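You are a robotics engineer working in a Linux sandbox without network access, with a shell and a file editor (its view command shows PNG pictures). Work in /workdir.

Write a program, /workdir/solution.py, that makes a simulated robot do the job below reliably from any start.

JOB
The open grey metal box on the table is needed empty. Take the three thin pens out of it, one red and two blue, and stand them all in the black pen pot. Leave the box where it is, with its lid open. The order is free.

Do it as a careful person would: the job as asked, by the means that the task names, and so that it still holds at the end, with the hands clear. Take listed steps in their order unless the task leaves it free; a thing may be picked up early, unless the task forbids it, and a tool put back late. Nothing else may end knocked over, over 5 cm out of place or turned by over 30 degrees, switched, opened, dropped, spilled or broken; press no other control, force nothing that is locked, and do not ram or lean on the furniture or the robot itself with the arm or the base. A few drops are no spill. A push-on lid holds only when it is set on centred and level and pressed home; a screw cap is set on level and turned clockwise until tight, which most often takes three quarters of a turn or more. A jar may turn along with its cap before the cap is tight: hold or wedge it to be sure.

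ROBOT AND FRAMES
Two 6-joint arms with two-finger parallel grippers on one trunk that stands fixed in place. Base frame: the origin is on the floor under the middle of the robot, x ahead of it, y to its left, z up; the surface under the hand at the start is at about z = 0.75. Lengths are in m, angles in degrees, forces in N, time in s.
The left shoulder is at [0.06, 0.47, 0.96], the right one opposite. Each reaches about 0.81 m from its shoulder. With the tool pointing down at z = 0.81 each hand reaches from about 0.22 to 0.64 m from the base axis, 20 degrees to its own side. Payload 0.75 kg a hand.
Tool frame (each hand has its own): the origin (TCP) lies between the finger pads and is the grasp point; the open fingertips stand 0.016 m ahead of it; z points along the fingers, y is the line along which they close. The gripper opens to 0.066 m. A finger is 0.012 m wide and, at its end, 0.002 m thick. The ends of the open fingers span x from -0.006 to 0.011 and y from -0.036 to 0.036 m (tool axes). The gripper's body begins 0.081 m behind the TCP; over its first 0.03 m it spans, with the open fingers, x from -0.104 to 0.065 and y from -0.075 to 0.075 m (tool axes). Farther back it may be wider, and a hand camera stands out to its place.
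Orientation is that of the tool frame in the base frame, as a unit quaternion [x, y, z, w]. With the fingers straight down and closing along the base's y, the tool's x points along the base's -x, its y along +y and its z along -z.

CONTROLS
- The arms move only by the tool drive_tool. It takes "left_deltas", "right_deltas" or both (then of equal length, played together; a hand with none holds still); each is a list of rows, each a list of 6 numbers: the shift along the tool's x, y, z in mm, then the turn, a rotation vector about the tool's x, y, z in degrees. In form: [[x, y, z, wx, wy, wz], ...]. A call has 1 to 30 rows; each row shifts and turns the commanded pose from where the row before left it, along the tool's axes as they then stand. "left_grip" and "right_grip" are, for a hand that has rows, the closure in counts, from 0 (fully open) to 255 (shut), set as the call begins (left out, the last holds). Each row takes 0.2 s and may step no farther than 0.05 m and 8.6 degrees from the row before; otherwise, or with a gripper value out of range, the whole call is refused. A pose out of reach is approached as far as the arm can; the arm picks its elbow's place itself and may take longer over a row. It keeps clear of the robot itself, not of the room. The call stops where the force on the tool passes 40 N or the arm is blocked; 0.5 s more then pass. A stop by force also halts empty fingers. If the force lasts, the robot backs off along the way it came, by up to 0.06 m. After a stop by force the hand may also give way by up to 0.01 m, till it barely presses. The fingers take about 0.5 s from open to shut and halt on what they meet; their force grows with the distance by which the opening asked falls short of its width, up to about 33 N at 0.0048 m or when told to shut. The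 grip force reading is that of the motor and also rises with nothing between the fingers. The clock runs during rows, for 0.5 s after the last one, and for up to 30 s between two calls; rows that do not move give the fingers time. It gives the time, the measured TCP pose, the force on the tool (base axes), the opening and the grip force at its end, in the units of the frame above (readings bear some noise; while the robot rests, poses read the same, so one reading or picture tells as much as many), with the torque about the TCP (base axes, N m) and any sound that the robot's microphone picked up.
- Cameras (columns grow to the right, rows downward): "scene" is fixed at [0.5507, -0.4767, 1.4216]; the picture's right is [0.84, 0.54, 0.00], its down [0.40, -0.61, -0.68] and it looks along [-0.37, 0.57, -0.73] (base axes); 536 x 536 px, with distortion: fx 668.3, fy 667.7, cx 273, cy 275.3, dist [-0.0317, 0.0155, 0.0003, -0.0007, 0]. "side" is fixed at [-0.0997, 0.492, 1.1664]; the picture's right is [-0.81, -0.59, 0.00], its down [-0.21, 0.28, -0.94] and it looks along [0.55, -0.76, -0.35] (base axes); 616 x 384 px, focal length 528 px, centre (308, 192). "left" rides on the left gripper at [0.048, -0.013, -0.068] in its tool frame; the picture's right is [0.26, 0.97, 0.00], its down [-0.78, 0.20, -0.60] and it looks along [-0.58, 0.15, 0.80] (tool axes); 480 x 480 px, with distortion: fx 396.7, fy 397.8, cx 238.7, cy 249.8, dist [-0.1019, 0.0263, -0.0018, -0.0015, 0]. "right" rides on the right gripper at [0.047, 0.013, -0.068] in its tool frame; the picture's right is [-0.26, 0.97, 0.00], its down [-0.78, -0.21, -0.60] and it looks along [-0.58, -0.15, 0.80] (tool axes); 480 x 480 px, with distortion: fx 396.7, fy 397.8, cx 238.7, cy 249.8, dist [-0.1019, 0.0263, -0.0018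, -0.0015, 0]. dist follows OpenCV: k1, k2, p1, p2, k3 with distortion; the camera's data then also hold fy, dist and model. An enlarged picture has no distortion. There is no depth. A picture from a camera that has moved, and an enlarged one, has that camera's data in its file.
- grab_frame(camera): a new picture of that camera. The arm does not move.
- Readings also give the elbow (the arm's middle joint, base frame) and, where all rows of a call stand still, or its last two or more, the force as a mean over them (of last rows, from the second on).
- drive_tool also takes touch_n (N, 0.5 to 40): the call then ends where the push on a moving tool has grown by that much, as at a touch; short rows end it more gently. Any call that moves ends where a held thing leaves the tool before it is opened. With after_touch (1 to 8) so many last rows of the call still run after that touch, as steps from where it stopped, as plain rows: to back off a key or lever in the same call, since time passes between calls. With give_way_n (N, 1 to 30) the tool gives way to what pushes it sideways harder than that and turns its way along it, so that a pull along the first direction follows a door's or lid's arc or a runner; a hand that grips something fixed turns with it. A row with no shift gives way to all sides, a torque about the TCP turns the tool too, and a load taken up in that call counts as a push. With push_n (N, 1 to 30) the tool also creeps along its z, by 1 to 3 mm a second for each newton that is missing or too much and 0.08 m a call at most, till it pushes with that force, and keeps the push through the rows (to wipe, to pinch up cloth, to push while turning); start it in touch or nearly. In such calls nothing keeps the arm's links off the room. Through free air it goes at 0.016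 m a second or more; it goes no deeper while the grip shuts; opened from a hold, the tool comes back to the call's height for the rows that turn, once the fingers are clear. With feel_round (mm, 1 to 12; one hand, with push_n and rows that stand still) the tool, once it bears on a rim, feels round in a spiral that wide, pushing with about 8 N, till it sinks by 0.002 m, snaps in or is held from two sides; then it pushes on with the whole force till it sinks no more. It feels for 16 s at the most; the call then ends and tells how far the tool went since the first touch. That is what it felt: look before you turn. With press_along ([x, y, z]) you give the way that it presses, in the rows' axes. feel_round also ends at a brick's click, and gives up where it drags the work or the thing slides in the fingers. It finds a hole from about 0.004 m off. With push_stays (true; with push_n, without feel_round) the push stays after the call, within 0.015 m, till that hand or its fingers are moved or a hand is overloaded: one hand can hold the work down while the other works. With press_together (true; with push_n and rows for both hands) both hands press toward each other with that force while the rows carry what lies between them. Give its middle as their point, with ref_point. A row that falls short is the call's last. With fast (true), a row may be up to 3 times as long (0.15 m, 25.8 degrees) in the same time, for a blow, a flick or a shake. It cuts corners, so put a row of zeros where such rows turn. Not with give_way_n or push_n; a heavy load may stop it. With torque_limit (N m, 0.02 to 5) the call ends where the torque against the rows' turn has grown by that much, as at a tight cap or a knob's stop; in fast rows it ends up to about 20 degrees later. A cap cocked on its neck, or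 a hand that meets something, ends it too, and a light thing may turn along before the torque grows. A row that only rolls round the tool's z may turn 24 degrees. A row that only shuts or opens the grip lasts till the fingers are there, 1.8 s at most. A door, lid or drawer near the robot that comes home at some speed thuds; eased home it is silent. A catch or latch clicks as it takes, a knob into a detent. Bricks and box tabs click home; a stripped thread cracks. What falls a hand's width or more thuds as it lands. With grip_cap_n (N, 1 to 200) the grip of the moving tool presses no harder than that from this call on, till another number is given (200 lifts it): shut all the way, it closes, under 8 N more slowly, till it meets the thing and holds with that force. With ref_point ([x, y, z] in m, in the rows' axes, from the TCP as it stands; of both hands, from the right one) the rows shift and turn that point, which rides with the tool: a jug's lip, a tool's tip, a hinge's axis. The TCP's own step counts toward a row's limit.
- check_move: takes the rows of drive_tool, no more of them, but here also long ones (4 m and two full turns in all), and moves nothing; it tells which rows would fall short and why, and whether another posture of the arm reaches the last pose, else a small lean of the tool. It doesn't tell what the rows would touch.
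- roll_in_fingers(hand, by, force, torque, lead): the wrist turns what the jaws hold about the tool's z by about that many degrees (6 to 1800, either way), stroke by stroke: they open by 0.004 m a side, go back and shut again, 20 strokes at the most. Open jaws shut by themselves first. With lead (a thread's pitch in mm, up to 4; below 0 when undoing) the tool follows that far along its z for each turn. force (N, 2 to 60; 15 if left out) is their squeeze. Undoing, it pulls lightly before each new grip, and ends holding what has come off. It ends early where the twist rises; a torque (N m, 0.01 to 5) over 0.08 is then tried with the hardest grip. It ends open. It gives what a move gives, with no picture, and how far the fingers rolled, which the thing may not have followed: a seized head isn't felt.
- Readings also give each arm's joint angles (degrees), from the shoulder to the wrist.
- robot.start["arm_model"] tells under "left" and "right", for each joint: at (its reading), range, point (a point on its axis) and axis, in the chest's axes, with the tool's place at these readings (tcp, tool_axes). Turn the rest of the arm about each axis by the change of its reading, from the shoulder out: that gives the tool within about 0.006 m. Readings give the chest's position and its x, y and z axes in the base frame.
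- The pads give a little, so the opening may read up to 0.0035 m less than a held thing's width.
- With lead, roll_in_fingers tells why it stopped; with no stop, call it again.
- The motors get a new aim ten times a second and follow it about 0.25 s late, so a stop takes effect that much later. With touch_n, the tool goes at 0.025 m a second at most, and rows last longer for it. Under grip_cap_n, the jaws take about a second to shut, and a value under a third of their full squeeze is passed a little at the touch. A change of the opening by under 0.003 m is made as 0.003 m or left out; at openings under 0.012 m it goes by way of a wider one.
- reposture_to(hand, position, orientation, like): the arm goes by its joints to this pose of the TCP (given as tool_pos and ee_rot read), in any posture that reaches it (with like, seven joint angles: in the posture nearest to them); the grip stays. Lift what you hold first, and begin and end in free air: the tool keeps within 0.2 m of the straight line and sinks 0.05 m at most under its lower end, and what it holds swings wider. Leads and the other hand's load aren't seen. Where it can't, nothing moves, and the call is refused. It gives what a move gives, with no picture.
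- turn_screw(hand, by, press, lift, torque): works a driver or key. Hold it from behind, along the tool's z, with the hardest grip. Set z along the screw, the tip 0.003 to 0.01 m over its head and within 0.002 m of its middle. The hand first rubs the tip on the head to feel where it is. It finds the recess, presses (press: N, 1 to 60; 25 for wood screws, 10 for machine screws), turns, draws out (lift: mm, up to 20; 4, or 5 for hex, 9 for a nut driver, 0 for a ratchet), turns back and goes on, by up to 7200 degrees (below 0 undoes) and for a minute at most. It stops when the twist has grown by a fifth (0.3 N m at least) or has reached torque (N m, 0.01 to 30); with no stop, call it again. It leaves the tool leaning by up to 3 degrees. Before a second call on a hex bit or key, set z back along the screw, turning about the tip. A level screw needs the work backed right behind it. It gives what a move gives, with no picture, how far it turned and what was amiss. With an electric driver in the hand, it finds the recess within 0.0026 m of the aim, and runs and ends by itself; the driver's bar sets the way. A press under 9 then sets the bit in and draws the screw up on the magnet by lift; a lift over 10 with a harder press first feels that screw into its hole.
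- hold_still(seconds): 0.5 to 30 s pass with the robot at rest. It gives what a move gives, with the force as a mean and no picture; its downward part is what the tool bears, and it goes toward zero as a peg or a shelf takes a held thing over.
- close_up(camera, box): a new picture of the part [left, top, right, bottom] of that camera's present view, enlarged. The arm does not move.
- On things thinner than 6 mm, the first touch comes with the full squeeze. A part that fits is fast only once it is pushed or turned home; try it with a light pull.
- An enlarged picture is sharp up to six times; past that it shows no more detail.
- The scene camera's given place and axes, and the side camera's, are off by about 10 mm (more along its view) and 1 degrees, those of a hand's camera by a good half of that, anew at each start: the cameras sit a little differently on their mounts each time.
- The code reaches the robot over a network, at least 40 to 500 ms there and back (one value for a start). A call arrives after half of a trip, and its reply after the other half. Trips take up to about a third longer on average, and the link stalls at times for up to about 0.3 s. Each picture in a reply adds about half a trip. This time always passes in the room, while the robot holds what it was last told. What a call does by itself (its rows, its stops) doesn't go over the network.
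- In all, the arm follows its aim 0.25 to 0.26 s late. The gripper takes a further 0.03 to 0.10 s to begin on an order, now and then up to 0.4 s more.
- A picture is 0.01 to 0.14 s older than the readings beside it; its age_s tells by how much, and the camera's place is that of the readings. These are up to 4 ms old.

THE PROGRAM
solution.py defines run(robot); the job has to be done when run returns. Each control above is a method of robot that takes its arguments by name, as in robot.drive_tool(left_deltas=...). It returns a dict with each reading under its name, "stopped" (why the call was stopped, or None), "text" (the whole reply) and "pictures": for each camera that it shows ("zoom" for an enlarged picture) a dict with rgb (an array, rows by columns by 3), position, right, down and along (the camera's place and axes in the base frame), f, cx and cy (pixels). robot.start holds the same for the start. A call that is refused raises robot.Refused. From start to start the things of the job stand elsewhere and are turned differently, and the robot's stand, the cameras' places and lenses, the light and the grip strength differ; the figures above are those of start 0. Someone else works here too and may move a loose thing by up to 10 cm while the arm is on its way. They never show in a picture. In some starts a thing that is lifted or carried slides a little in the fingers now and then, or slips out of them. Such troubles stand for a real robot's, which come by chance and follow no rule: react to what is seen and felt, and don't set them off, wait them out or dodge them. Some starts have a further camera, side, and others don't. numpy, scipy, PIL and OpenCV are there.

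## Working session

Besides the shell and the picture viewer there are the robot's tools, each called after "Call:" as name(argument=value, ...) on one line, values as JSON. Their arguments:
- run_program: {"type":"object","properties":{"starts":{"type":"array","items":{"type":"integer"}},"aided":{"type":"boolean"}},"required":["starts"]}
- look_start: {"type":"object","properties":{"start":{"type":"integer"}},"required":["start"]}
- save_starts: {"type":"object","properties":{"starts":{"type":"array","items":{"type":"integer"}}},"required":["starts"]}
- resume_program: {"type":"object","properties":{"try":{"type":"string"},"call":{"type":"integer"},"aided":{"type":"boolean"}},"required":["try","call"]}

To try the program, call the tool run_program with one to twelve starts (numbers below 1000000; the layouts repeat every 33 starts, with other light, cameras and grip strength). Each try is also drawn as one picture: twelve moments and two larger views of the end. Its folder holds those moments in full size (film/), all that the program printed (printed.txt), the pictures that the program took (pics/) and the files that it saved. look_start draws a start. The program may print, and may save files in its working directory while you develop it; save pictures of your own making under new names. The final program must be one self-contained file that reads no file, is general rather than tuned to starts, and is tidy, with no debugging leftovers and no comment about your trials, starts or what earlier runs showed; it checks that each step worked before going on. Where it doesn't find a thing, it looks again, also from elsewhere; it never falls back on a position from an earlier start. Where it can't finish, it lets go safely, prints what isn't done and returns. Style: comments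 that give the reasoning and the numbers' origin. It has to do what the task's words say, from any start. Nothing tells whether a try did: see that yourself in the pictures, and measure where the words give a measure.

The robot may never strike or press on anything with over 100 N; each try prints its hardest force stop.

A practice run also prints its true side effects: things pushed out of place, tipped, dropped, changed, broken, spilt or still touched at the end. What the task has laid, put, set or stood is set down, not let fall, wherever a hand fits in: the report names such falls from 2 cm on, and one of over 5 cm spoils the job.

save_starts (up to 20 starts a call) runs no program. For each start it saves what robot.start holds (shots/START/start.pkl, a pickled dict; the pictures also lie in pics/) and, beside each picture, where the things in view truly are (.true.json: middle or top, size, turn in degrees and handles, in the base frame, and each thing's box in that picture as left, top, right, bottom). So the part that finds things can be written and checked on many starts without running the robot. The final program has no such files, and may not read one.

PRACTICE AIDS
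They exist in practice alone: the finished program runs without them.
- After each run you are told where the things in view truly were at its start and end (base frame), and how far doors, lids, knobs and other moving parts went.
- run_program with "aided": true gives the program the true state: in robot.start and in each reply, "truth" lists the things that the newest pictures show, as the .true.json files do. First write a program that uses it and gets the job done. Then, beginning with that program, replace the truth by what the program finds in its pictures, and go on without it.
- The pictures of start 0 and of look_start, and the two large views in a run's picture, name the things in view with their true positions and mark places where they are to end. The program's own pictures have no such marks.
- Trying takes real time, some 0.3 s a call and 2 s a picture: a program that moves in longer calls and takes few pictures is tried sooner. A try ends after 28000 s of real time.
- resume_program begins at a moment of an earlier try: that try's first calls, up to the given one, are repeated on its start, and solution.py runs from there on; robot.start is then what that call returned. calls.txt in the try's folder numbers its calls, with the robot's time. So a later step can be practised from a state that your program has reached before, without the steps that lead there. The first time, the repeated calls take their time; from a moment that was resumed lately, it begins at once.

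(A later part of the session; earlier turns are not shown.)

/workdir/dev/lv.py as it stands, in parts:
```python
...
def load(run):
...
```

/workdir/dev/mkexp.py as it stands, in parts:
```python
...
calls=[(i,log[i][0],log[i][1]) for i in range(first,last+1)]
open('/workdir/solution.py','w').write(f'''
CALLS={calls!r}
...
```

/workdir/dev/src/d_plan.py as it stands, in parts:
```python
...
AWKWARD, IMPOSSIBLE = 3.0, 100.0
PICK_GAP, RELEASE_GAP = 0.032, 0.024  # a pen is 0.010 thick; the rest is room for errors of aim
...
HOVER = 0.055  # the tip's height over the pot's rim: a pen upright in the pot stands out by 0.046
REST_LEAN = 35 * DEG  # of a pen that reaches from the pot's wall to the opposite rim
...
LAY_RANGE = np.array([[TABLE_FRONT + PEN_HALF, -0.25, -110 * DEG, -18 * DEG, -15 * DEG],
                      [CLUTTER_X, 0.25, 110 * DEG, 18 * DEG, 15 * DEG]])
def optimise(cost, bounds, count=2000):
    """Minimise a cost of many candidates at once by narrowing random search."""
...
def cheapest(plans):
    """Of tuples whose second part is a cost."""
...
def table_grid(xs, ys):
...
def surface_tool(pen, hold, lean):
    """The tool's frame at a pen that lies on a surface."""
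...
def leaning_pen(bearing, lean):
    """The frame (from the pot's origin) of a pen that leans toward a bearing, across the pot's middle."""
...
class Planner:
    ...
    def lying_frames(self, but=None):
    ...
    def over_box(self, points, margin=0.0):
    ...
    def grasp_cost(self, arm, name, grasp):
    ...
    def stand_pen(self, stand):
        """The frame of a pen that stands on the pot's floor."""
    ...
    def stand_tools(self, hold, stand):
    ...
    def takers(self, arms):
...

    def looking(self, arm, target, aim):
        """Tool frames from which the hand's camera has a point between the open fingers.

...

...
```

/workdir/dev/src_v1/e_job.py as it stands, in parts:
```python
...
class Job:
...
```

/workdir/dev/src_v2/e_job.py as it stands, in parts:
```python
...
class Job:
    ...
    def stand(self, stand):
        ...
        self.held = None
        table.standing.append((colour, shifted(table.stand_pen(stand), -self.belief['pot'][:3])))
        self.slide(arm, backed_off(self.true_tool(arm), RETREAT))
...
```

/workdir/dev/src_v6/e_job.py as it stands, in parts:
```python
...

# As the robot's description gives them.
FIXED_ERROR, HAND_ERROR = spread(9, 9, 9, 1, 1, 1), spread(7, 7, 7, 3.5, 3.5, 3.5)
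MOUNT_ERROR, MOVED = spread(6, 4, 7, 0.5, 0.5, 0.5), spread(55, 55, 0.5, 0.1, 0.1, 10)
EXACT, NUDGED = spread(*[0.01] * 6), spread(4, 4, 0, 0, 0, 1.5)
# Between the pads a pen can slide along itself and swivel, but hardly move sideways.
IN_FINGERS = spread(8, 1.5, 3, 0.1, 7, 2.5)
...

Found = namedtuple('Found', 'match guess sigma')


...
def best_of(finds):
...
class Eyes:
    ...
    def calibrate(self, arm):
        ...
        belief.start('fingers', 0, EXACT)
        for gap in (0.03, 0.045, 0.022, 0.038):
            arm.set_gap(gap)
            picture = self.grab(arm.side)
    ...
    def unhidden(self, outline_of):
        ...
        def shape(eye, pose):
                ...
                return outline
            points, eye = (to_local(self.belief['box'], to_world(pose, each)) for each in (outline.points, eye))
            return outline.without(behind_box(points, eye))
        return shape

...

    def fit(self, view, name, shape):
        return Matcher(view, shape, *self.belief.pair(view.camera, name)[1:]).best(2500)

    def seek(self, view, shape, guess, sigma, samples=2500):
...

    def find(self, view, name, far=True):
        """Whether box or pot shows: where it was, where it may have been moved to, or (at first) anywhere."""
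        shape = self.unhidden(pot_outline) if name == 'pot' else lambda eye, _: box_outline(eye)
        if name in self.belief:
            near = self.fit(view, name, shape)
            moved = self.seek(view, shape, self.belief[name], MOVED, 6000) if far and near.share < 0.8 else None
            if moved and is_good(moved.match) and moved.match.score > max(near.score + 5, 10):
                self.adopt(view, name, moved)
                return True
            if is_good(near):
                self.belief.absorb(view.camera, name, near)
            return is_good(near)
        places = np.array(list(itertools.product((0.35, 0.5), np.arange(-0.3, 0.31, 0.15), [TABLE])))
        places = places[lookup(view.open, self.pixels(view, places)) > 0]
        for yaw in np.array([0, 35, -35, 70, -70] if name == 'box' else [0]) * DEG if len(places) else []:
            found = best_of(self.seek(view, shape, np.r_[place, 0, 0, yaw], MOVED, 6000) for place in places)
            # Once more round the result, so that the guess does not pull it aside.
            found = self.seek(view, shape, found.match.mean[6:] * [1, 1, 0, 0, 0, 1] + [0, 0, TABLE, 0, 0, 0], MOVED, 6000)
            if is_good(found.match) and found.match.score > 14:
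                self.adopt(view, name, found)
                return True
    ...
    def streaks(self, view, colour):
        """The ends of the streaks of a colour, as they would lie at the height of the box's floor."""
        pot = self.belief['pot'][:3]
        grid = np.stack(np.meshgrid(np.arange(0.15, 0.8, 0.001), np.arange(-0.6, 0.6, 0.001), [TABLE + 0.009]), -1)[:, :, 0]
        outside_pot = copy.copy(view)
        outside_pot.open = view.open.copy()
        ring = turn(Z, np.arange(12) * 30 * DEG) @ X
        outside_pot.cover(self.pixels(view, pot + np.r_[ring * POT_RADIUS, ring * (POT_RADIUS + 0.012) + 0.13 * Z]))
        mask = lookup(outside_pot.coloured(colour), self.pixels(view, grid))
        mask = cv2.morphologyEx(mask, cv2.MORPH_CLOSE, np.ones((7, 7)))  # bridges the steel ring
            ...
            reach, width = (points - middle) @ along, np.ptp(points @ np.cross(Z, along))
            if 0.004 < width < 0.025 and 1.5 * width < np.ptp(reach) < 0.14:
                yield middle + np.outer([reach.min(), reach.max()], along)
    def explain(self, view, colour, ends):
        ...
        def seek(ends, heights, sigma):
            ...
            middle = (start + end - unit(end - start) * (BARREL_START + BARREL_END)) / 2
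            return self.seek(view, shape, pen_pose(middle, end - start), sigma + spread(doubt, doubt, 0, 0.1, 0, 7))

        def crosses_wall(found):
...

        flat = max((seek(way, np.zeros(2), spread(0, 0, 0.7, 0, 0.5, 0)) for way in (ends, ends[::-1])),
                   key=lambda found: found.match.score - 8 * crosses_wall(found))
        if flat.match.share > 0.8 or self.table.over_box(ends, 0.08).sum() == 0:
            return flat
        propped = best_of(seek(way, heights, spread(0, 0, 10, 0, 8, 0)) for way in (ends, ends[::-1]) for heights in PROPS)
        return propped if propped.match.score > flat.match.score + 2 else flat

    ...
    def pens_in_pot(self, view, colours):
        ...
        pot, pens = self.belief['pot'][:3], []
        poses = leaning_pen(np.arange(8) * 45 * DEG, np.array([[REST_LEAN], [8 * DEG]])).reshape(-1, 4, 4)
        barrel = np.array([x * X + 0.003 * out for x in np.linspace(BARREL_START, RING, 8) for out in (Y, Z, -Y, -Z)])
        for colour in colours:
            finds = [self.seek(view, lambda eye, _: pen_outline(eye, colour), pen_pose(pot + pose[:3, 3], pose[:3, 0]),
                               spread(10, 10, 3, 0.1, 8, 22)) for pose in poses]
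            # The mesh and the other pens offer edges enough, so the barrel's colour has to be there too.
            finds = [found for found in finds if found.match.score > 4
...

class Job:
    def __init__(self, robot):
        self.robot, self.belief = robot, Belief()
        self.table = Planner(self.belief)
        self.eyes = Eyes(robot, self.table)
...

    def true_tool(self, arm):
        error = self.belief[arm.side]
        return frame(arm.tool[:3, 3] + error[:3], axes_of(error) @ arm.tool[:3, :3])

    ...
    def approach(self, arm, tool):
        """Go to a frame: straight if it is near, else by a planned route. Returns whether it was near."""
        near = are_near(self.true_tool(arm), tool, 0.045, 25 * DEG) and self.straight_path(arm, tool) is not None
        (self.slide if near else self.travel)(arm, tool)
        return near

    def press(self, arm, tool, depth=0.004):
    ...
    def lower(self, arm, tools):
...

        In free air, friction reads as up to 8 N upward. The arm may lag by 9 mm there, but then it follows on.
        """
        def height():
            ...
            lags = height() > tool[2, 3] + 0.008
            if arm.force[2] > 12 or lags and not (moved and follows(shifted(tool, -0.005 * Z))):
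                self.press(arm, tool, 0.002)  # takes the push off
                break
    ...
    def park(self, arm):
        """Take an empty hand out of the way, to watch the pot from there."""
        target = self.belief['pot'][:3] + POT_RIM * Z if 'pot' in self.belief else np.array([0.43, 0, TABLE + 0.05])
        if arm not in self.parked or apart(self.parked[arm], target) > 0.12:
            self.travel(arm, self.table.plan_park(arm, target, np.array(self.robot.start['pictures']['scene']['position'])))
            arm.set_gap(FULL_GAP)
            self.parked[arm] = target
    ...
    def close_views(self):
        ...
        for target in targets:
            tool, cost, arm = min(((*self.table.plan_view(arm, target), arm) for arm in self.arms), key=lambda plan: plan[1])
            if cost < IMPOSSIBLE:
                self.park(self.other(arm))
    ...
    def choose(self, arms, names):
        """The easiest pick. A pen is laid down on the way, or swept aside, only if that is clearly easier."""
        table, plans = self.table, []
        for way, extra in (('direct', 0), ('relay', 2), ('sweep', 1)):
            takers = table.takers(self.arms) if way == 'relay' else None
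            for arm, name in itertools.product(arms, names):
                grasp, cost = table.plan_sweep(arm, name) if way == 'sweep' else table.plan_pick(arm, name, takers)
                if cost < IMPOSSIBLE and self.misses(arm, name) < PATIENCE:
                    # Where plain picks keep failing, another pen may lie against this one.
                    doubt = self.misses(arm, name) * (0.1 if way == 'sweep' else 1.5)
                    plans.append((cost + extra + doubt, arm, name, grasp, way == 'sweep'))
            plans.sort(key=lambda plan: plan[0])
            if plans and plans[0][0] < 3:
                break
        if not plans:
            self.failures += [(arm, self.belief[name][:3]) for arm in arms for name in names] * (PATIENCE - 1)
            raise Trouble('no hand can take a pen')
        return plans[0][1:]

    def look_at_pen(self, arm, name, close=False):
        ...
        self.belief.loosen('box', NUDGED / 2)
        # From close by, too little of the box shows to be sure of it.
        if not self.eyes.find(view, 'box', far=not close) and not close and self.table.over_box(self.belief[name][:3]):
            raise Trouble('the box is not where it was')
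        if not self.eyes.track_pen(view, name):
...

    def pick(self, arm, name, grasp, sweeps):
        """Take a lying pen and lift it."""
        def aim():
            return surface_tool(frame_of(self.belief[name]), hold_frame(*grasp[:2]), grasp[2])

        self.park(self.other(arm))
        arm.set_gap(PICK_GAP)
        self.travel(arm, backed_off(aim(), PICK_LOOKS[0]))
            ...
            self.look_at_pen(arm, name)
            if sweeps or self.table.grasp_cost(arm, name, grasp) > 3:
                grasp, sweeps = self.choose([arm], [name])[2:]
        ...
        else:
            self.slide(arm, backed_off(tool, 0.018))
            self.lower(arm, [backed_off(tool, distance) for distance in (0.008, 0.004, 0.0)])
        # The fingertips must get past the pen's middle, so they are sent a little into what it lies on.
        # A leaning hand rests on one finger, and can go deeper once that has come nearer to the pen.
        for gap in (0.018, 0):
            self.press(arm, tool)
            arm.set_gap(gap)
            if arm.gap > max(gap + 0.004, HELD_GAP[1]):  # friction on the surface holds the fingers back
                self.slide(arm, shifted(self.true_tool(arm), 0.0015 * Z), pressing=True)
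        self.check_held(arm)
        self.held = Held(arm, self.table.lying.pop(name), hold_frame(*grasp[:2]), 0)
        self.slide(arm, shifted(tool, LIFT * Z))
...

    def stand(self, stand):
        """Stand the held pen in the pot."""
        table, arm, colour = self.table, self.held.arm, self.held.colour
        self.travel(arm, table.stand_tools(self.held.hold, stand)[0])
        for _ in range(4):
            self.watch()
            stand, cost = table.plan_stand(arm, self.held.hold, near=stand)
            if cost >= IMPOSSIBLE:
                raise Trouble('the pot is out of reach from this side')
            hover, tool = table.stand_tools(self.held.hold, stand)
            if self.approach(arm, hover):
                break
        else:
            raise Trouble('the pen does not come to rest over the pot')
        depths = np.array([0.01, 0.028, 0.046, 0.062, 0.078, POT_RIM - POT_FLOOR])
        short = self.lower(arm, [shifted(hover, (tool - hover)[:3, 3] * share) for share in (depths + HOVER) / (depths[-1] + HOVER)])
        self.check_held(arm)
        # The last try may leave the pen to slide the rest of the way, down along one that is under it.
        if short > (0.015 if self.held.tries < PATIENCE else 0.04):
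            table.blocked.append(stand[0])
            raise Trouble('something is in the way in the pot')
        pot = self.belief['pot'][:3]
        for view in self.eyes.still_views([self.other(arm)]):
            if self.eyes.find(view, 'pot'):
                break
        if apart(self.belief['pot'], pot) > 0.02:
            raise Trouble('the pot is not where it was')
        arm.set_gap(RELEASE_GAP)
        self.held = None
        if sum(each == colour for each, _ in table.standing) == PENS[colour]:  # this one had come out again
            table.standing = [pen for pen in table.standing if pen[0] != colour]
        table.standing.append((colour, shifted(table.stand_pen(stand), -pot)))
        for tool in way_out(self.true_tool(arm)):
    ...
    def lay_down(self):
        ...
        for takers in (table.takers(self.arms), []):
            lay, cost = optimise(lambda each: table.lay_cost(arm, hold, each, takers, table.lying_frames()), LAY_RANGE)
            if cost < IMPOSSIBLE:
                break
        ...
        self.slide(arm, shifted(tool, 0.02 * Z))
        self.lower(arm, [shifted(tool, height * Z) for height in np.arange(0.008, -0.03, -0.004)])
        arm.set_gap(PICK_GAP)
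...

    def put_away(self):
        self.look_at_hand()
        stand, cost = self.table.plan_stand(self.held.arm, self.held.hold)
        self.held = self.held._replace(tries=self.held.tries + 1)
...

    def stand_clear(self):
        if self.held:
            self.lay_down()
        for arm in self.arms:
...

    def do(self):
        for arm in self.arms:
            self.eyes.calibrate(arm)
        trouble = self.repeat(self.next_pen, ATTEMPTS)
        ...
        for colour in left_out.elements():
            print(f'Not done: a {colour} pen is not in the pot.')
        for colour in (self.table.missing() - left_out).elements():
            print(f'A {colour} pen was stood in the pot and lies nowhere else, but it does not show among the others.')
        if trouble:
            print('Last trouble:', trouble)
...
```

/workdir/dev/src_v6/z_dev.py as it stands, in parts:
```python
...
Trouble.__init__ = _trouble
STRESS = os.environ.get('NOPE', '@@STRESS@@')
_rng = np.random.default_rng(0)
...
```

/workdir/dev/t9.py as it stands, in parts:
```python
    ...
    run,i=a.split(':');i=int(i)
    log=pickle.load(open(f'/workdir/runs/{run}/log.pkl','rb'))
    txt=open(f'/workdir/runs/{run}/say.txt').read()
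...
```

```bash
cd /workdir; python - <<'E'
def edit(p, pairs):
    s=open(p).read()
    for a,b in pairs:
        assert s.count(a)==1,(p,a,s.count(a)); s=s.replace(a,b)
    open(p,'w').write(s)

edit('dev/src/e_job.py',[
('''# As the robot's description gives them.
FIXED_ERROR, HAND_ERROR = spread(9, 9, 9, 1, 1, 1), spread(7, 7, 7, 3.5, 3.5, 3.5)
MOUNT_ERROR, MOVED = spread(6, 4, 7, 0.5, 0.5, 0.5), spread(55, 55, 0.5, 0.1, 0.1, 10)
EXACT, NUDGED = spread(*[0.01] * 6), spread(4, 4, 0, 0, 0, 1.5)
''','''# The errors of a fixed camera, of a hand and of its camera's mount, as the robot's description gives them.
FIXED_ERROR, HAND_ERROR = spread(9, 9, 9, 1, 1, 1), spread(7, 7, 7, 3.5, 3.5, 3.5)
MOUNT_ERROR, EXACT = spread(6, 4, 7, 0.5, 0.5, 0.5), spread(*[0.01] * 6)
# Between two looks, a thing may be touched by a finger, or moved by someone by up to 0.1 m.
NUDGED, MOVED = spread(4, 4, 0, 0, 0, 1.5), spread(55, 55, 0.5, 0.1, 0.1, 10)
'''),
('''Found = namedtuple('Found', 'match guess sigma')
''','''Found = namedtuple('Found', 'match guess sigma')  # a fresh fit, and the pose that it started from
'''),
('''        for gap in (0.03, 0.045, 0.022, 0.038):
''','''        for gap in (0.03, 0.045, 0.022, 0.038):  # two clear fits at different gaps fix the mount
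'''),
('''            points, eye = (to_local(self.belief['box'], to_world(pose, each)) for each in (outline.points, eye))
            return outline.without(behind_box(points, eye))
''','''            in_box = (to_local(self.belief['box'], to_world(pose, each)) for each in (outline.points, eye))
            return outline.without(behind_box(*in_box))
'''),
('''    def fit(self, view, name, shape):
''','''    def fit(self, view, name, shape):
        """Look for a thing where it is believed to be."""
'''),
('''            near = self.fit(view, name, shape)
            moved = self.seek(view, shape, self.belief[name], MOVED, 6000) if far and near.share < 0.8 else None
            if moved and is_good(moved.match) and moved.match.score > max(near.score + 5, 10):
                self.adopt(view, name, moved)
                return True
            if is_good(near):
                self.belief.absorb(view.camera, name, near)
            return is_good(near)
        places = np.array(list(itertools.product((0.35, 0.5), np.arange(-0.3, 0.31, 0.15), [TABLE])))
        places = places[lookup(view.open, self.pixels(view, places)) > 0]
        for yaw in np.array([0, 35, -35, 70, -70] if name == 'box' else [0]) * DEG if len(places) else []:
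            found = best_of(self.seek(view, shape, np.r_[place, 0, 0, yaw], MOVED, 6000) for place in places)
            # Once more round the result, so that the guess does not pull it aside.
            found = self.seek(view, shape, found.match.mean[6:] * [1, 1, 0, 0, 0, 1] + [0, 0, TABLE, 0, 0, 0], MOVED, 6000)
            if is_good(found.match) and found.match.score > 14:
''','''            return self.track(view, name, shape, far)
        places = table_grid((0.35, 0.5), np.arange(-0.3, 0.31, 0.15))  # spans what the arms reach
        places = places[lookup(view.open, self.pixels(view, places)) > 0]
        if not len(places):
            return False
        for yaw in np.array([0, 35, -35, 70, -70] if name == 'box' else [0]) * DEG:
            found = best_of(self.seek(view, shape, np.r_[place, 0, 0, yaw], MOVED, 6000) for place in places)
            # Once more round the result, so that the guess does not pull it aside.
            x, y, *_, turned = found.match.mean[6:]
            found = self.seek(view, shape, np.array([x, y, TABLE, 0, 0, turned]), MOVED, 6000)
            if is_good(found.match) and found.match.score > 14:  # so wide a search needs more evidence
'''),
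('''    def find(self, view, name, far=True):
        """Whether box or pot shows: where it was, where it may have been moved to, or (at first) anywhere."""
''','''    def track(self, view, name, shape, far):
        """Whether a known thing shows where it was or, if far, where it may have been moved to."""
        near = self.fit(view, name, shape)
        if far and near.share < 0.8:
            moved = self.seek(view, shape, self.belief[name], MOVED, 6000)
            if is_good(moved.match) and moved.match.score > max(near.score + 5, 10):
                self.adopt(view, name, moved)
                return True
        if is_good(near):
            self.belief.absorb(view.camera, name, near)
        return is_good(near)

    def find(self, view, name, far=True):
        """Whether the box or the pot shows. Till it has shown once, it is sought all over the table."""
'''),
('''        pot = self.belief['pot'][:3]
        grid = np.stack(np.meshgrid(np.arange(0.15, 0.8, 0.001), np.arange(-0.6, 0.6, 0.001), [TABLE + 0.009]), -1)[:, :, 0]
        outside_pot = copy.copy(view)
        outside_pot.open = view.open.copy()
        ring = turn(Z, np.arange(12) * 30 * DEG) @ X
        outside_pot.cover(self.pixels(view, pot + np.r_[ring * POT_RADIUS, ring * (POT_RADIUS + 0.012) + 0.13 * Z]))
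''','''        x, y = np.meshgrid(np.arange(0.15, 0.8, 0.001), np.arange(-0.6, 0.6, 0.001))
        grid = np.stack([x, y, np.full_like(x, TABLE + BOX_FLOOR + PEN_RADIUS)], -1)
        # The pot is left out, with the ends of the pens that lean out of it.
        ring = turn(Z, np.arange(12) * 30 * DEG) @ X
        hull = np.r_[ring * POT_RADIUS, ring * (POT_RADIUS + 0.012) + 0.13 * Z]
        outside_pot = copy.copy(view)
        outside_pot.open = view.open.copy()
        outside_pot.cover(self.pixels(view, self.belief['pot'][:3] + hull))
'''),
('''            if 0.004 < width < 0.025 and''','''            # Seen at a slant, a pen covers up to 2.5 times its width.
            if 0.004 < width < 0.025 and'''),
('''            return self.seek(view, shape, pen_pose(middle, end - start), sigma + spread(doubt, doubt, 0, 0.1, 0, 7))
''','''            sigma = sigma + spread(doubt, doubt, 0, 0.1, 0, 7)
            return self.seek(view, shape, pen_pose(middle, end - start), sigma)
'''),
('''        flat = max((seek(way, np.zeros(2), spread(0, 0, 0.7, 0, 0.5, 0)) for way in (ends, ends[::-1])),
                   key=lambda found: found.match.score - 8 * crosses_wall(found))
        if flat.match.share > 0.8 or self.table.over_box(ends, 0.08).sum() == 0:
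            return flat
        propped = best_of(seek(way, heights, spread(0, 0, 10, 0, 8, 0)) for way in (ends, ends[::-1]) for heights in PROPS)
''','''        ways = ends, ends[::-1]  # the streak does not tell which end the tip is at
        flat = max((seek(way, np.zeros(2), spread(0, 0, 0.7, 0, 0.5, 0)) for way in ways),
                   key=lambda found: found.match.score - 8 * crosses_wall(found))
        if flat.match.share > 0.8 or not self.table.over_box(ends, 0.08).any():
            return flat
        propped = best_of(seek(way, heights, spread(0, 0, 10, 0, 8, 0)) for way in ways for heights in PROPS)
'''),
('''        poses = leaning_pen(np.arange(8) * 45 * DEG, np.array([[REST_LEAN], [8 * DEG]])).reshape(-1, 4, 4)
        barrel = np.array([x * X + 0.003 * out for x in np.linspace(BARREL_START, RING, 8) for out in (Y, Z, -Y, -Z)])
        for colour in colours:
            finds = [self.seek(view, lambda eye, _: pen_outline(eye, colour), pen_pose(pot + pose[:3, 3], pose[:3, 0]),
                               spread(10, 10, 3, 0.1, 8, 22)) for pose in poses]
''','''        # A pen may lean on the rim or stand nearly upright among the others, toward any side.
        frames = leaning_pen(np.arange(8) * 45 * DEG, np.array([[REST_LEAN], [8 * DEG]])).reshape(-1, 4, 4)
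        guesses = [pen_pose(pot + each[:3, 3], each[:3, 0]) for each in frames]
        barrel = np.array([x * X + 0.003 * out for x in np.linspace(BARREL_START, RING, 8)
                           for out in (Y, Z, -Y, -Z)])
        for colour in colours:
            finds = [self.seek(view, lambda eye, _: pen_outline(eye, colour), guess,
                               spread(10, 10, 3, 0.1, 8, 22)) for guess in guesses]
'''),
('''class Job:
''','''class Job:
    """The steps of the job, each of which checks that it worked or raises Trouble."""

'''),
('''    def true_tool(self, arm):
''','''    def true_tool(self, arm):
        """The tool's frame as read, corrected by what the cameras have shown of its error."""
'''),
('''        near = are_near(self.true_tool(arm), tool, 0.045, 25 * DEG) and self.straight_path(arm, tool) is not None
        (self.slide if near else self.travel)(arm, tool)
        return near
''','''        if are_near(self.true_tool(arm), tool, 0.045, 25 * DEG) and self.straight_path(arm, tool) is not None:
            self.slide(arm, tool)
            return True
        self.travel(arm, tool)
        return False
'''),
('''        In free air, friction reads as up to 8 N upward. The arm may lag by 9 mm there, but then it follows on.
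''','''        In free air, friction reads as up to 8 N upward and makes the arm lag by up to 9 mm,
        but there it follows on when it is sent deeper.
'''),
('''            if arm.force[2] > 12 or lags and not (moved and follows(shifted(tool, -0.005 * Z))):
''','''            if arm.force[2] > 12 or (lags and not (moved and follows(shifted(tool, -0.005 * Z)))):
'''),
('''        """Take an empty hand out of the way, to watch the pot from there."""
        target = self.belief['pot'][:3] + POT_RIM * Z if 'pot' in self.belief else np.array([0.43, 0, TABLE + 0.05])
''','''        """Take an empty hand out of the way, to watch the pot (at first, the table's middle) from there."""
        target = np.array([0.43, 0, TABLE + 0.05])
        if 'pot' in self.belief:
            target = self.belief['pot'][:3] + POT_RIM * Z
'''),
('''            self.travel(arm, self.table.plan_park(arm, target, np.array(self.robot.start['pictures']['scene']['position'])))
''','''            scene_camera = np.array(self.robot.start['pictures']['scene']['position'])
            self.travel(arm, self.table.plan_park(arm, target, scene_camera))
'''),
('''            tool, cost, arm = min(((*self.table.plan_view(arm, target), arm) for arm in self.arms), key=lambda plan: plan[1])
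''','''            tool, cost, arm = cheapest((*self.table.plan_view(arm, target), arm) for arm in self.arms)
'''),
('''        """The easiest pick. A pen is laid down on the way, or swept aside, only if that is clearly easier."""
''','''        """The easiest pick: arm, pen, grasp, and whether to sweep the pen aside first.

        A pen is laid down on the way, or swept aside, only if that is clearly easier.
        """
'''),
('''                grasp, cost = table.plan_sweep(arm, name) if way == 'sweep' else table.plan_pick(arm, name, takers)
                if cost < IMPOSSIBLE and self.misses(arm, name) < PATIENCE:
                    # Where plain picks keep failing, another pen may lie against this one.
                    doubt = self.misses(arm, name) * (0.1 if way == 'sweep' else 1.5)
                    plans.append((cost + extra + doubt, arm, name, grasp, way == 'sweep'))
            plans.sort(key=lambda plan: plan[0])
            if plans and plans[0][0] < 3:
                break
''','''                grasp, cost = table.plan_sweep(arm, name) if sweeps else table.plan_pick(arm, name, takers)
                if cost < IMPOSSIBLE and self.misses(arm, name) < PATIENCE:
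                    # Where plain picks keep failing, another pen may lie against this one.
                    doubt = self.misses(arm, name) * (0.1 if sweeps else 1.5)
                    plans.append(((arm, name, grasp, sweeps), cost + extra + doubt))
            if plans and cheapest(plans)[1] < AWKWARD:
                break
'''),
('''            takers = table.takers(self.arms) if way == 'relay' else None
''','''            takers, sweeps = table.takers(self.arms) if way == 'relay' else None, way == 'sweep'
'''),
('''        return plans[0][1:]
''','''        return cheapest(plans)[0]
'''),
('''        # From close by, too little of the box shows to be sure of it.
        if not self.eyes.find(view, 'box', far=not close) and not close and self.table.over_box(self.belief[name][:3]):
''','''        box_shows = self.eyes.find(view, 'box', far=not close)
        # From close by, too little of the box shows to be sure of it.
        if not box_shows and not close and self.table.over_box(self.belief[name][:3]):
'''),
('''    def pick(self, arm, name, grasp, sweeps):
        """Take a lying pen and lift it."""
        def aim():
            return surface_tool(frame_of(self.belief[name]), hold_frame(*grasp[:2]), grasp[2])

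        self.park(self.other(arm))
''','''    def pinch(self, arm, tool):
        """Shut the fingers on a pen that lies between them."""
        # The fingertips must get past the pen's middle, so they are sent a little into what it lies on.
        # A leaning hand rests on one finger, and can go deeper once that has come nearer to the pen.
        for gap in (0.018, 0):
            self.press(arm, tool)
            arm.set_gap(gap)
            if arm.gap > max(gap + 0.004, HELD_GAP[1]):  # friction on the surface holds the fingers back
                self.slide(arm, shifted(self.true_tool(arm), 0.0015 * Z), pressing=True)
        self.check_held(arm)

    def pick(self, arm, name, grasp, sweeps):
        """Take a lying pen and lift it. The aim is corrected by two looks on the way down."""
        def aim():
            return surface_tool(frame_of(self.belief[name]), hold_frame(*grasp[:2]), grasp[2])

        self.park(self.other(arm))
'''),
('''        # The fingertips must get past the pen's middle, so they are sent a little into what it lies on.
        # A leaning hand rests on one finger, and can go deeper once that has come nearer to the pen.
        for gap in (0.018, 0):
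            self.press(arm, tool)
            arm.set_gap(gap)
            if arm.gap > max(gap + 0.004, HELD_GAP[1]):  # friction on the surface holds the fingers back
                self.slide(arm, shifted(self.true_tool(arm), 0.0015 * Z), pressing=True)
        self.check_held(arm)
        self.held = Held(''','''        self.pinch(arm, tool)
        self.held = Held('''),
('''self.table.grasp_cost(arm, name, grasp) > 3:''','''self.table.grasp_cost(arm, name, grasp) > AWKWARD:'''),
('''            self.slide(arm, backed_off(tool, 0.018))
''','''            self.slide(arm, backed_off(tool, 0.018))  # the fingertips are still 8 mm over the pen
'''),
('''    def stand(self, stand):
        """Stand the held pen in the pot."""
        table, arm, colour = self.table, self.held.arm, self.held.colour
        self.travel(arm, table.stand_tools(self.held.hold, stand)[0])
        for _ in range(4):
            self.watch()
            stand, cost = table.plan_stand(arm, self.held.hold, near=stand)
            if cost >= IMPOSSIBLE:
                raise Trouble('the pot is out of reach from this side')
            hover, tool = table.stand_tools(self.held.hold, stand)
            if self.approach(arm, hover):
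                break
        else:
            raise Trouble('the pen does not come to rest over the pot')
        depths = np.array([0.01, 0.028, 0.046, 0.062, 0.078, POT_RIM - POT_FLOOR])
        short = self.lower(arm, [shifted(hover, (tool - hover)[:3, 3] * share) for share in (depths + HOVER) / (depths[-1] + HOVER)])
        self.check_held(arm)
        # The last try may leave the pen to slide the rest of the way, down along one that is under it.
        if short > (0.015 if self.held.tries < PATIENCE else 0.04):
            table.blocked.append(stand[0])
            raise Trouble('something is in the way in the pot')
        pot = self.belief['pot'][:3]
        for view in self.eyes.still_views([self.other(arm)]):
            if self.eyes.find(view, 'pot'):
                break
        if apart(self.belief['pot'], pot) > 0.02:
            raise Trouble('the pot is not where it was')
        arm.set_gap(RELEASE_GAP)
''','''    def hover(self, stand):
        """Bring the held pen over the pot. Returns the stand, as corrected by the looks there."""
        table, arm = self.table, self.held.arm
        self.travel(arm, table.stand_tools(self.held.hold, stand)[0])
        for _ in range(4):
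            self.watch()
            stand, cost = table.plan_stand(arm, self.held.hold, near=stand)
            if cost >= IMPOSSIBLE:
                raise Trouble('the pot is out of reach from this side')
            if self.approach(arm, table.stand_tools(self.held.hold, stand)[0]):
                return stand
        raise Trouble('the pen does not come to rest over the pot')

    def insert(self, stand):
        """Lower the held pen to the pot's floor, and check that the pot is still round it."""
        arm, pot = self.held.arm, self.belief['pot'][:3]
        hover, tool = self.table.stand_tools(self.held.hold, stand)
        # Under the rim, steps of at most 18 mm limit the push on anything that is in the way.
        depths = HOVER + np.array([0.01, 0.028, 0.046, 0.062, 0.078, POT_RIM - POT_FLOOR])
        way = (tool - hover)[:3, 3]
        short = self.lower(arm, [shifted(hover, way * share) for share in depths / depths[-1]])
        self.check_held(arm)
        # A pen is set down, not let fall. Only the last try may leave it to slide down along another one.
        if short > (0.015 if self.held.tries < PATIENCE else 0.04):
            self.table.blocked.append(stand[0])
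            raise Trouble('something is in the way in the pot')
        for view in self.eyes.still_views([self.other(arm)]):
            if self.eyes.find(view, 'pot'):
                break
        if apart(self.belief['pot'], pot) > POT_RADIUS / 2:
            raise Trouble('the pot is not where it was')

    def stand(self, stand):
        """Stand the held pen in the pot, and look whether all pens put there show."""
        table, arm, colour = self.table, self.held.arm, self.held.colour
        stand = self.hover(stand)
        self.insert(stand)
        arm.set_gap(RELEASE_GAP)
'''),
('''shifted(table.stand_pen(stand), -pot)''','''shifted(table.stand_pen(stand), -self.belief['pot'][:3])'''),
('''            lay, cost = optimise(lambda each: table.lay_cost(arm, hold, each, takers, table.lying_frames()), LAY_RANGE)
''','''            lay, cost = table.plan_lay(arm, hold, takers)
'''),
('''        self.lower(arm, [shifted(tool, height * Z) for height''','''        # The hand's height is known less well here, so it feels its way down.
        self.lower(arm, [shifted(tool, height * Z) for height'''),
('''    def put_away(self):
''','''    def put_away(self):
        """Stand the held pen in the pot or, if this hold does not allow that, lay it down."""
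'''),
('''    def stand_clear(self):
''','''    def stand_clear(self):
        """End with empty hands, away from everything."""
'''),
('''    def do(self):
''','''    def do(self):
        """Do the job, and print what is not done or not confirmed."""
'''),
('''            print(f'Not done: a {colour} pen is not in the pot.')
''','''            print(f'Not done: a {colour} pen could not be stood in the pot.')
'''),
('''            print(f'A {colour} pen was stood in the pot and lies nowhere else, but it does not show among the others.')
''','''            print(f'Not confirmed: a {colour} pen was stood in the pot, but does not show among the others.')
'''),
])
edit('dev/src/d_plan.py',[
('''    def looking(self, arm, target, aim):''','''    def plan_lay(self, arm, hold, takers):
        """The best way to lay a held pen down, in reach of one of the takers if there are any."""
        return optimise(lambda each: self.lay_cost(arm, hold, each, takers, self.lying_frames()), LAY_RANGE)

    def looking(self, arm, target, aim):'''),
])
E
dev/build.sh final; awk 'length>110{print FILENAME":"FNR":"$0}' dev/src/[a-e]*.py | cut -c9-
cat > dev/unused.py <<'E'
import ast,re,collections
src=open('/workdir/solution.py').read();t=ast.parse(src)
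words=collections.Counter(re.findall(r'[A-Za-z_]\w*',re.sub(r'#.*','',src)))
for n in ast.walk(t):
    if isinstance(n,(ast.FunctionDef,ast.ClassDef)) and words[n.name]<2: print('def',n.name)
for n in t.body:
    for m in ast.walk(n) if isinstance(n,(ast.Assign,ast.Import,ast.ImportFrom)) else []:
        nm=m.id if isinstance(m,ast.Name) and isinstance(m.ctx,ast.Store) else (m.asname or m.name) if isinstance(m,ast.alias) else None
        if nm and words[nm]<2: print('global',nm)
for f in ast.walk(t):
    if isinstance(f,ast.FunctionDef):
        st={m.id for m in ast.walk(f) if isinstance(m,ast.Name) and isinstance(m.ctx,ast.Store)}|{a.arg for a in f.args.args}
        ld={m.id for m in ast.walk(f) if isinstance(m,ast.Name) and isinstance(m.ctx,ast.Load)}
        if st-ld-{'_','self'}: print('local',f.name,st-ld-{'_','self'})
import builtins
glob={n.name for n in t.body if isinstance(n,(ast.FunctionDef,ast.ClassDef))}|{m.id for n in t.body if isinstance(n,ast.Assign) for m in ast.walk(n) if isinstance(m,ast.Name)}|{(a.asname or a.name) for n in t.body if isinstance(n,(ast.Import,ast.ImportFrom)) for a in n.names}|set(dir(builtins))
def funcs(b):
    for n in b:
        if isinstance(n,ast.FunctionDef): yield n
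        if isinstance(n,ast.ClassDef): yield from funcs(n.body)
for f in funcs(t.body):
    st={m.id for m in ast.walk(f) if isinstance(m,ast.Name) and isinstance(m.ctx,ast.Store)}|{m.arg for m in ast.walk(f) if isinstance(m,ast.arg)}|{m.name for m in ast.walk(f) if isinstance(m,(ast.FunctionDef,ast.ExceptHandler))}
    ld={m.id for m in ast.walk(f) if isinstance(m,ast.Name) and isinstance(m.ctx,ast.Load)}
    if ld-st-glob: print('UNDEFINED',f.name,ld-st-glob)
E
python dev/unused.py
```

```text
1690 solution.py
def __contains__
def __getitem__
```

```bash
cd /workdir; cat > dev/equiv.py <<'E'
import sys,pickle,os,numpy as np
ver,run=sys.argv[1:3]
log=pickle.load(open(f'/workdir/runs/{run}/log.pkl','rb'))
src=open(ver).read()+open('/workdir/dev/src/z_dev.py').read().replace('@@STRESS@@','moved')
d=f'/tmp/eq_{os.path.basename(ver)}_{run}';os.makedirs(d,exist_ok=True);os.chdir(d)
calls=[]
class Out(BaseException): pass
class R:
    start=log[0][2]
    class Refused(Exception): pass
    def __getattr__(s,name):
        def f(**k):
            calls.append((name,k));i=len(calls)
            if i>=len(log) or log[i][0]!=name or set(k)!=set(log[i][1]) or k.get('camera')!=log[i][1].get('camera'): raise Out()
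            return log[i][2]
        return f
G={};exec(compile(src,'x','exec'),G)
try: G['run'](R())
except Out: print('out of step at',len(calls),'of',len(log))
pickle.dump(calls,open(d+'/calls.pkl','wb'))
E
for r in 023_start11 023_start5; do (OMP_NUM_THREADS=1 python dev/equiv.py /workdir/dev/pre_tidy.py $r & OMP_NUM_THREADS=1 python dev/equiv.py /workdir/solution.py $r; wait) | cut -c1-200; python - <<E
import pickle,numpy as np
a,b=(pickle.load(open(f'/tmp/eq_{v}_$r/calls.pkl','rb')) for v in ('pre_tidy.py','solution.py'))
w=0
for i,(x,y) in enumerate(zip(a,b)):
    for k in x[1]:
        if 'deltas' in k:
            u,v=np.array(x[1][k]),np.array(y[1][k])
            e=abs(u-v).max() if u.shape==v.shape else 99
            if e>1e-3 and w<=1e-3: print('first diff at',i,e)
            w=max(w,e)
print(len(a),len(b),'worst',w)
E
done
```

```text
calls 56 clock 142 real 35 r5/10.8/-1.6 [2] ['15:T-box[-89.  -4.]', '15:no hand can take a pen', '20:T-pen[ 0. 36.]']
out of step at 57 of 173
calls 56 clock 142 real 35 r5/10.8/-1.6 [2] ['15:T-box[-89.  -4.]', '15:no hand can take a pen', '20:T-pen[ 0. 36.]']
out of step at 57 of 173
57 57 worst 0
calls 198 clock 424 real 63 l-5/11.4/-2.2 l-0/11.1/-1.2 l-3/8.8/0.8 r0/11.4/-1.7 [0, 1, -2] ['15:T-pen[ -1. -23.]', '50:T-pot[-34.  59.]', '88:T-box[-12.  85.]', '105:LOST', '156:LOST']
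calls 198 clock 424 real 64 l-5/11.4/-2.2 l-0/11.1/-1.2 l-3/8.8/0.8 r0/11.4/-1.7 [0, 1, -2] ['15:T-pen[ -1. -23.]', '50:T-pot[-34.  59.]', '88:T-box[-12.  85.]', '105:LOST', '156:LOST']
198 198 worst 0
```

```bash
cd /workdir; sed -n 1,330p dev/src/d_plan.py | sed -n '1,48p;76,135p;236,325p'
```

```text
# ---------------------------------------------------------------------------- planning

# Each thing that a plan is short of costs up to 1, so an easy plan costs less than 2.
AWKWARD, IMPOSSIBLE = 3.0, 100.0
PICK_GAP, RELEASE_GAP = 0.032, 0.024  # a pen is 0.010 thick; the rest is room for errors of aim
PICK_LOOKS = (0.13, 0.06)  # from nearer, the box's wall hides the pen
# To reach a pen at a wall, the hand leans as much as a finger's back slopes, with a gap so narrow
# that the upper fingertip still gets behind the pen. It then sweeps the pen to where it can straighten.
SWEEP_LEAN, SWEEP_GAP, SWEEP = 27 * DEG, 0.019, 0.035
HOOK_GAP = 0.013  # at this lean it lets the upper fingertip sink to 6 mm, too low to roll over the pen
LIFT = 0.08  # clears the box's rim by 3 cm
HOVER = 0.055  # the tip's height over the pot's rim: a pen upright in the pot stands out by 0.046
REST_LEAN = 35 * DEG  # of a pen that reaches from the pot's wall to the opposite rim
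RETREAT = 0.11  # from here the hand's camera sees the whole pot between the open fingers
# The table may stand in a corner. Its walls are no nearer than the ends of the robot's platform
# and the table's depth, and things may stand along the one at the back, a 0.12 m basket among them.
WALL_Y, WALL_X, CLUTTER_X, CLUTTER_TOP = 0.61, 0.80, 0.55, TABLE + 0.13
PLATFORM_X, PLATFORM_TOP = 0.19, 0.835  # the front and the top of what the arms are mounted on
TABLE_FRONT = 0.30  # the table reaches at least this near, since it lies under the hands at rest

# The tool's tilt toward the pen's tip, the place along the pen, and the tool's lean sideways.
GRASP_RANGE = np.array([[0 * DEG, -0.050, -18 * DEG], [35 * DEG, -0.005, 18 * DEG]])
# A pen that is only to be laid elsewhere may be taken in more ways.
ANY_GRASP = np.array([[-35 * DEG, -0.055, -30 * DEG], [40 * DEG, 0.045, 30 * DEG]])
# The hand's bearing from the pot, the pen's lean away from the hand and sideways, and the tip's place.
STAND_RANGE = np.array([[-1.7 * np.pi, 0 * DEG, -25 * DEG, -0.026, -0.026],
                        [1.7 * np.pi, 28 * DEG, 25 * DEG, 0.026, 0.026]])
# Place and heading of a pen that is laid down, and the leans of the laying and the taking tool.
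LAY_RANGE = np.array([[TABLE_FRONT + PEN_HALF, -0.25, -110 * DEG, -18 * DEG, -15 * DEG],
                      [CLUTTER_X, 0.25, 110 * DEG, 18 * DEG, 15 * DEG]])


def optimise(cost, bounds, count=2000):
    """Minimise a cost of many candidates at once by narrowing random search."""
    random = np.random.default_rng(0)
    low, high = np.array(bounds)
    candidates = random.uniform(low, high, (2 * count, len(low)))
    for scatter in (0.15, 0.1, 0.06, 0.03, 0.015):
        best = candidates[np.argsort(cost(candidates))[:20]]
        noise = random.normal(size=(count // 2, len(low))) * scatter * (high - low)
        candidates = np.r_[best, np.clip(np.resize(best, noise.shape) + noise, low, high)]
    costs = cost(candidates)
    return candidates[costs.argmin()], costs.min()


def cheapest(plans):
    return frame((POT_RIM + POT_FLOOR) / 2 * Z - beyond[..., None] * axes[..., 0], axes)


class Planner:
    """Chooses poses that the arms reach with room to spare. All poses here are true ones."""

    def __init__(self, belief):
        self.belief = belief
        self.lying = {}  # name in the belief: colour
        self.standing = []  # colour and frame (from the pot's origin) of each pen put into the pot
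        self.seen_in_pot = Counter()  # the colours that showed there at the last look
        self.blocked = []  # bearings from which the hand did not get a pen down into the pot

    def missing(self):
        return PENS - self.seen_in_pot

    def room(self, points, radii):
        """The least distance of spheres from the box, the pot, the robot's platform and clutter."""
        x, y, z = np.moveaxis(points, -1, 0)
        distances = [block_distance((x, -1, PLATFORM_X), (z, -1, PLATFORM_TOP)), WALL_Y - abs(y), WALL_X - x]
        if 'box' in self.belief and 'pot' in self.belief:
            in_box, from_pot = to_local(self.belief['box'], points), points - self.belief['pot'][:3]
            # Where the box, the pot or a pen was seen, and just round it, there is no clutter.
            free = [block_distance((x, CLUTTER_X, 9), (z, -1, CLUTTER_TOP)),
                    (BOX_HALF + 0.03 - abs(in_box[..., :2])).min(-1),
                    2 * POT_RADIUS - np.hypot(from_pot[..., 0], from_pot[..., 1])]
            free += [PEN_HALF - np.hypot(x - pen[0, 3], y - pen[1, 3]) for pen in self.lying_frames()]
            distances += [box_distance(in_box), pot_distance(from_pot), np.max(free, 0)]
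        else:
            distances.append(z - (TABLE + 0.24))  # as tall as the lid, wherever that may be
        return (np.min(distances, 0) - radii).min(-1)

    def arm_room(self, arm, joints, spheres):
        """The room round hand and forearm. Of the hand, only the fingers may reach the table."""
        tools, elbows = arm.forward(joints)
        points = carried(tools, spheres[:, :3])
        wrists = backed_off(tools, WRIST_TO_TCP)[..., :3, 3]
        forearm = np.stack([share * elbows + (1 - share) * wrists for share in (0.2, 0.4)], -2)
        over_table = (points[..., 2] - spheres[:, 3] - TABLE)[..., spheres[:, 2] < -0.06].min(-1)
        return np.min([self.room(points, spheres[:, 3]), self.room(forearm, 0.05), over_table], 0)

    def room_from_pens(self, spheres, frames, pens):
        room = np.ones(frames.shape[:-2])
        for pen in pens:
            points = carried(np.linalg.inv(pen) @ frames, spheres[:, :3])
            room = np.minimum(room, (pen_distance(points) - spheres[:, 3]).min(-1))
        return room

    def standing_frames(self):
        return [shifted(pen, self.belief['pot'][:3]) for _, pen in self.standing]

    def lying_frames(self, but=None):
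        return [frame_of(self.belief[name]) for name in self.lying if name != but]

    def over_box(self, points, margin=0.0):
        return (abs(to_local(self.belief['box'], points)[..., :2]) < BOX_HALF + margin).all(-1)

    def rest_height(self, points):
        """The height of a pen's axis when it lies at these places: in the box or on the table."""
        return TABLE + PEN_RADIUS + BOX_FLOOR * self.over_box(points)
                    + IMPOSSIBLE * (self.room(way, PEN_RADIUS) < 0)
                    + self.surface_cost(arm, pen, hold, lean / 3, self.lying_frames(name))
                    + (grasp[:, 1] / PEN_HALF) ** 2)  # pushed near its middle, the pen turns least

        return cheapest(optimise(cost, np.c_[ANY_GRASP[:, :2], [lean, lean]], 300)
                        for lean in (SWEEP_LEAN, -SWEEP_LEAN))

    def plan_stand(self, arm, hold, near=None):
        """The best way to stand a held pen in the pot; near an earlier one, if that is given."""
        bounds = STAND_RANGE.copy()
        if near is not None:
            bounds[:, 0] = near[0] - 15 * DEG, near[0] + 15 * DEG
        return optimise(lambda each: self.stand_cost(arm, hold, each), bounds)

    def plan_lay(self, arm, hold, takers):
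        """The best way to lay a held pen down, in reach of one of the takers if there are any."""
        return optimise(lambda each: self.lay_cost(arm, hold, each, takers, self.lying_frames()), LAY_RANGE)

    def looking(self, arm, target, aim):
        """Tool frames from which the hand's camera has a point between the open fingers.

        An aim is the camera's place and the hand's turn about the line of sight.
        """
        eye, sight = aim[..., :3], unit(np.array([-0.45, 0, 1]))
        x, y, z = np.moveaxis(target - eye, -1, 0)
        pitch = np.arctan2(np.hypot(x, y), z) - np.arctan2(sight[0], sight[2])
        axes = turn(Z, np.arctan2(y, x)) @ turn(Y, pitch) @ turn(sight, aim[..., 3])
        return frame(eye - axes @ arm.eye, axes)

    def plan_view(self, arm, target):
        """A tool frame from which the hand's camera looks steeply down on a point."""
        def cost(aims):
            tools, offset = self.looking(arm, target, aims), aims[:, :3] - target
            return (self.course_cost(arm, tools[None], FULL_GAP, 0.05)
                    - 3 * unit(offset)[:, 2] + 3 * offset[:, 2]  # steep and near
                    + 0.1 * np.linalg.norm(arm.inverse(tools) - arm.joints, axis=-1))

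        eyes = target + [[-0.25, -0.25, 0.28], [0.25, 0.25, 0.45]]  # the fingers stay clear of the pens
        best, least = optimise(cost, np.c_[eyes, [-np.pi, np.pi]], 500)
        return self.looking(arm, target, best), least

    def plan_park(self, arm, target, eye):
        """A high tool frame on the arm's own side, looking at a point and least blocking a fixed eye."""
        sights = unit(table_grid((0.3, 0.45, 0.6), np.linspace(-0.35, 0.35, 8)) - eye)

        def cost(aims):
            tools = self.looking(arm, target, aims)
            places, elbows = tools[:, :3, 3], arm.forward(arm.inverse(tools))[1]
            chain = [places, backed_off(tools, WRIST_TO_TCP)[:, :3, 3], elbows, arm.shoulder]
            points = np.concatenate([np.linspace(a, b, 4) for a, b in zip(chain, chain[1:])]) - eye
            misses = np.linalg.norm(np.cross(points[:, :, None], sights), axis=-1).min(0)
            return (self.course_cost(arm, tools[None], FULL_GAP, 0.03)
                    + np.maximum(1 - misses / 0.12, 0).mean(-1)  # off the eye's lines of sight
                    + np.maximum(1 - np.linalg.norm(points, axis=-1).min(0) / 0.2, 0)  # and off the eye
                    + 0.1 * abs(aims[:, 3])
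                    + np.maximum(0.4 - abs(places[:, 1]), 0) * 5)  # leaves the table to the other arm

        side = np.sign(arm.shoulder[1])
        bounds = np.sort([[0.2, side * 0.35, 1.1, -1.5], [0.42, side * 0.5, 1.2, 1.5]], 0)
        return self.looking(arm, target, optimise(cost, bounds, 300)[0])

    def plan_route(self, arm, goal, hold):
        """Joint angles from here to a goal, by way of two raised poses, wide of everything."""
        ends, spheres = np.array([arm.joints, goal]), hand_spheres(arm.gap)
        if hold is not None:
            spheres = np.r_[spheres, np.c_[carried(hold, pen_spheres()[::3, :3]), [0.01] * 5]]

        def room_at(joints):
            tools = arm.forward(joints)[0]
            return np.min([self.arm_room(arm, joints, spheres), tools[..., 2, 3] - TABLE - 0.05,
                           self.room_from_pens(spheres, tools, self.standing_frames())], 0)

        # The ends are given, so only less room than there is at the ends counts against a route.
        least_room = min(room_at(ends).min() - 0.004, 0.012)

        def corners(each):
            ways = [arm.inverse(shifted(arm.forward(end)[0], shift))
                    for end, shift in zip(ends, np.split(each, 2, -1))]
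            return np.array(np.broadcast_arrays(ends[0], *ways, ends[1]))

        def cost(each):
            stops = corners(each)
            path = np.concatenate([np.linspace(a, b, n) for a, b, n in zip(stops, stops[1:], (4, 16, 4))])
            tools, room = arm.forward(path)[0], room_at(path)
            total = (10 * strain(room - least_room, 0.03).mean(0) + IMPOSSIBLE * (room.min(0) < least_room)
                     + IMPOSSIBLE * (joint_margin(stops[1:3]).min(0) < joint_margin(ends).min().clip(max=0))
                     + np.linalg.norm(np.diff(stops, axis=0), axis=-1).sum(0)
                     + 3 * np.linalg.norm(np.diff(tools[..., :3, 3], axis=0), axis=-1).sum(0))
            return total if hold is None else total + 3 * self.overhang(tools @ hold).max(0)
```

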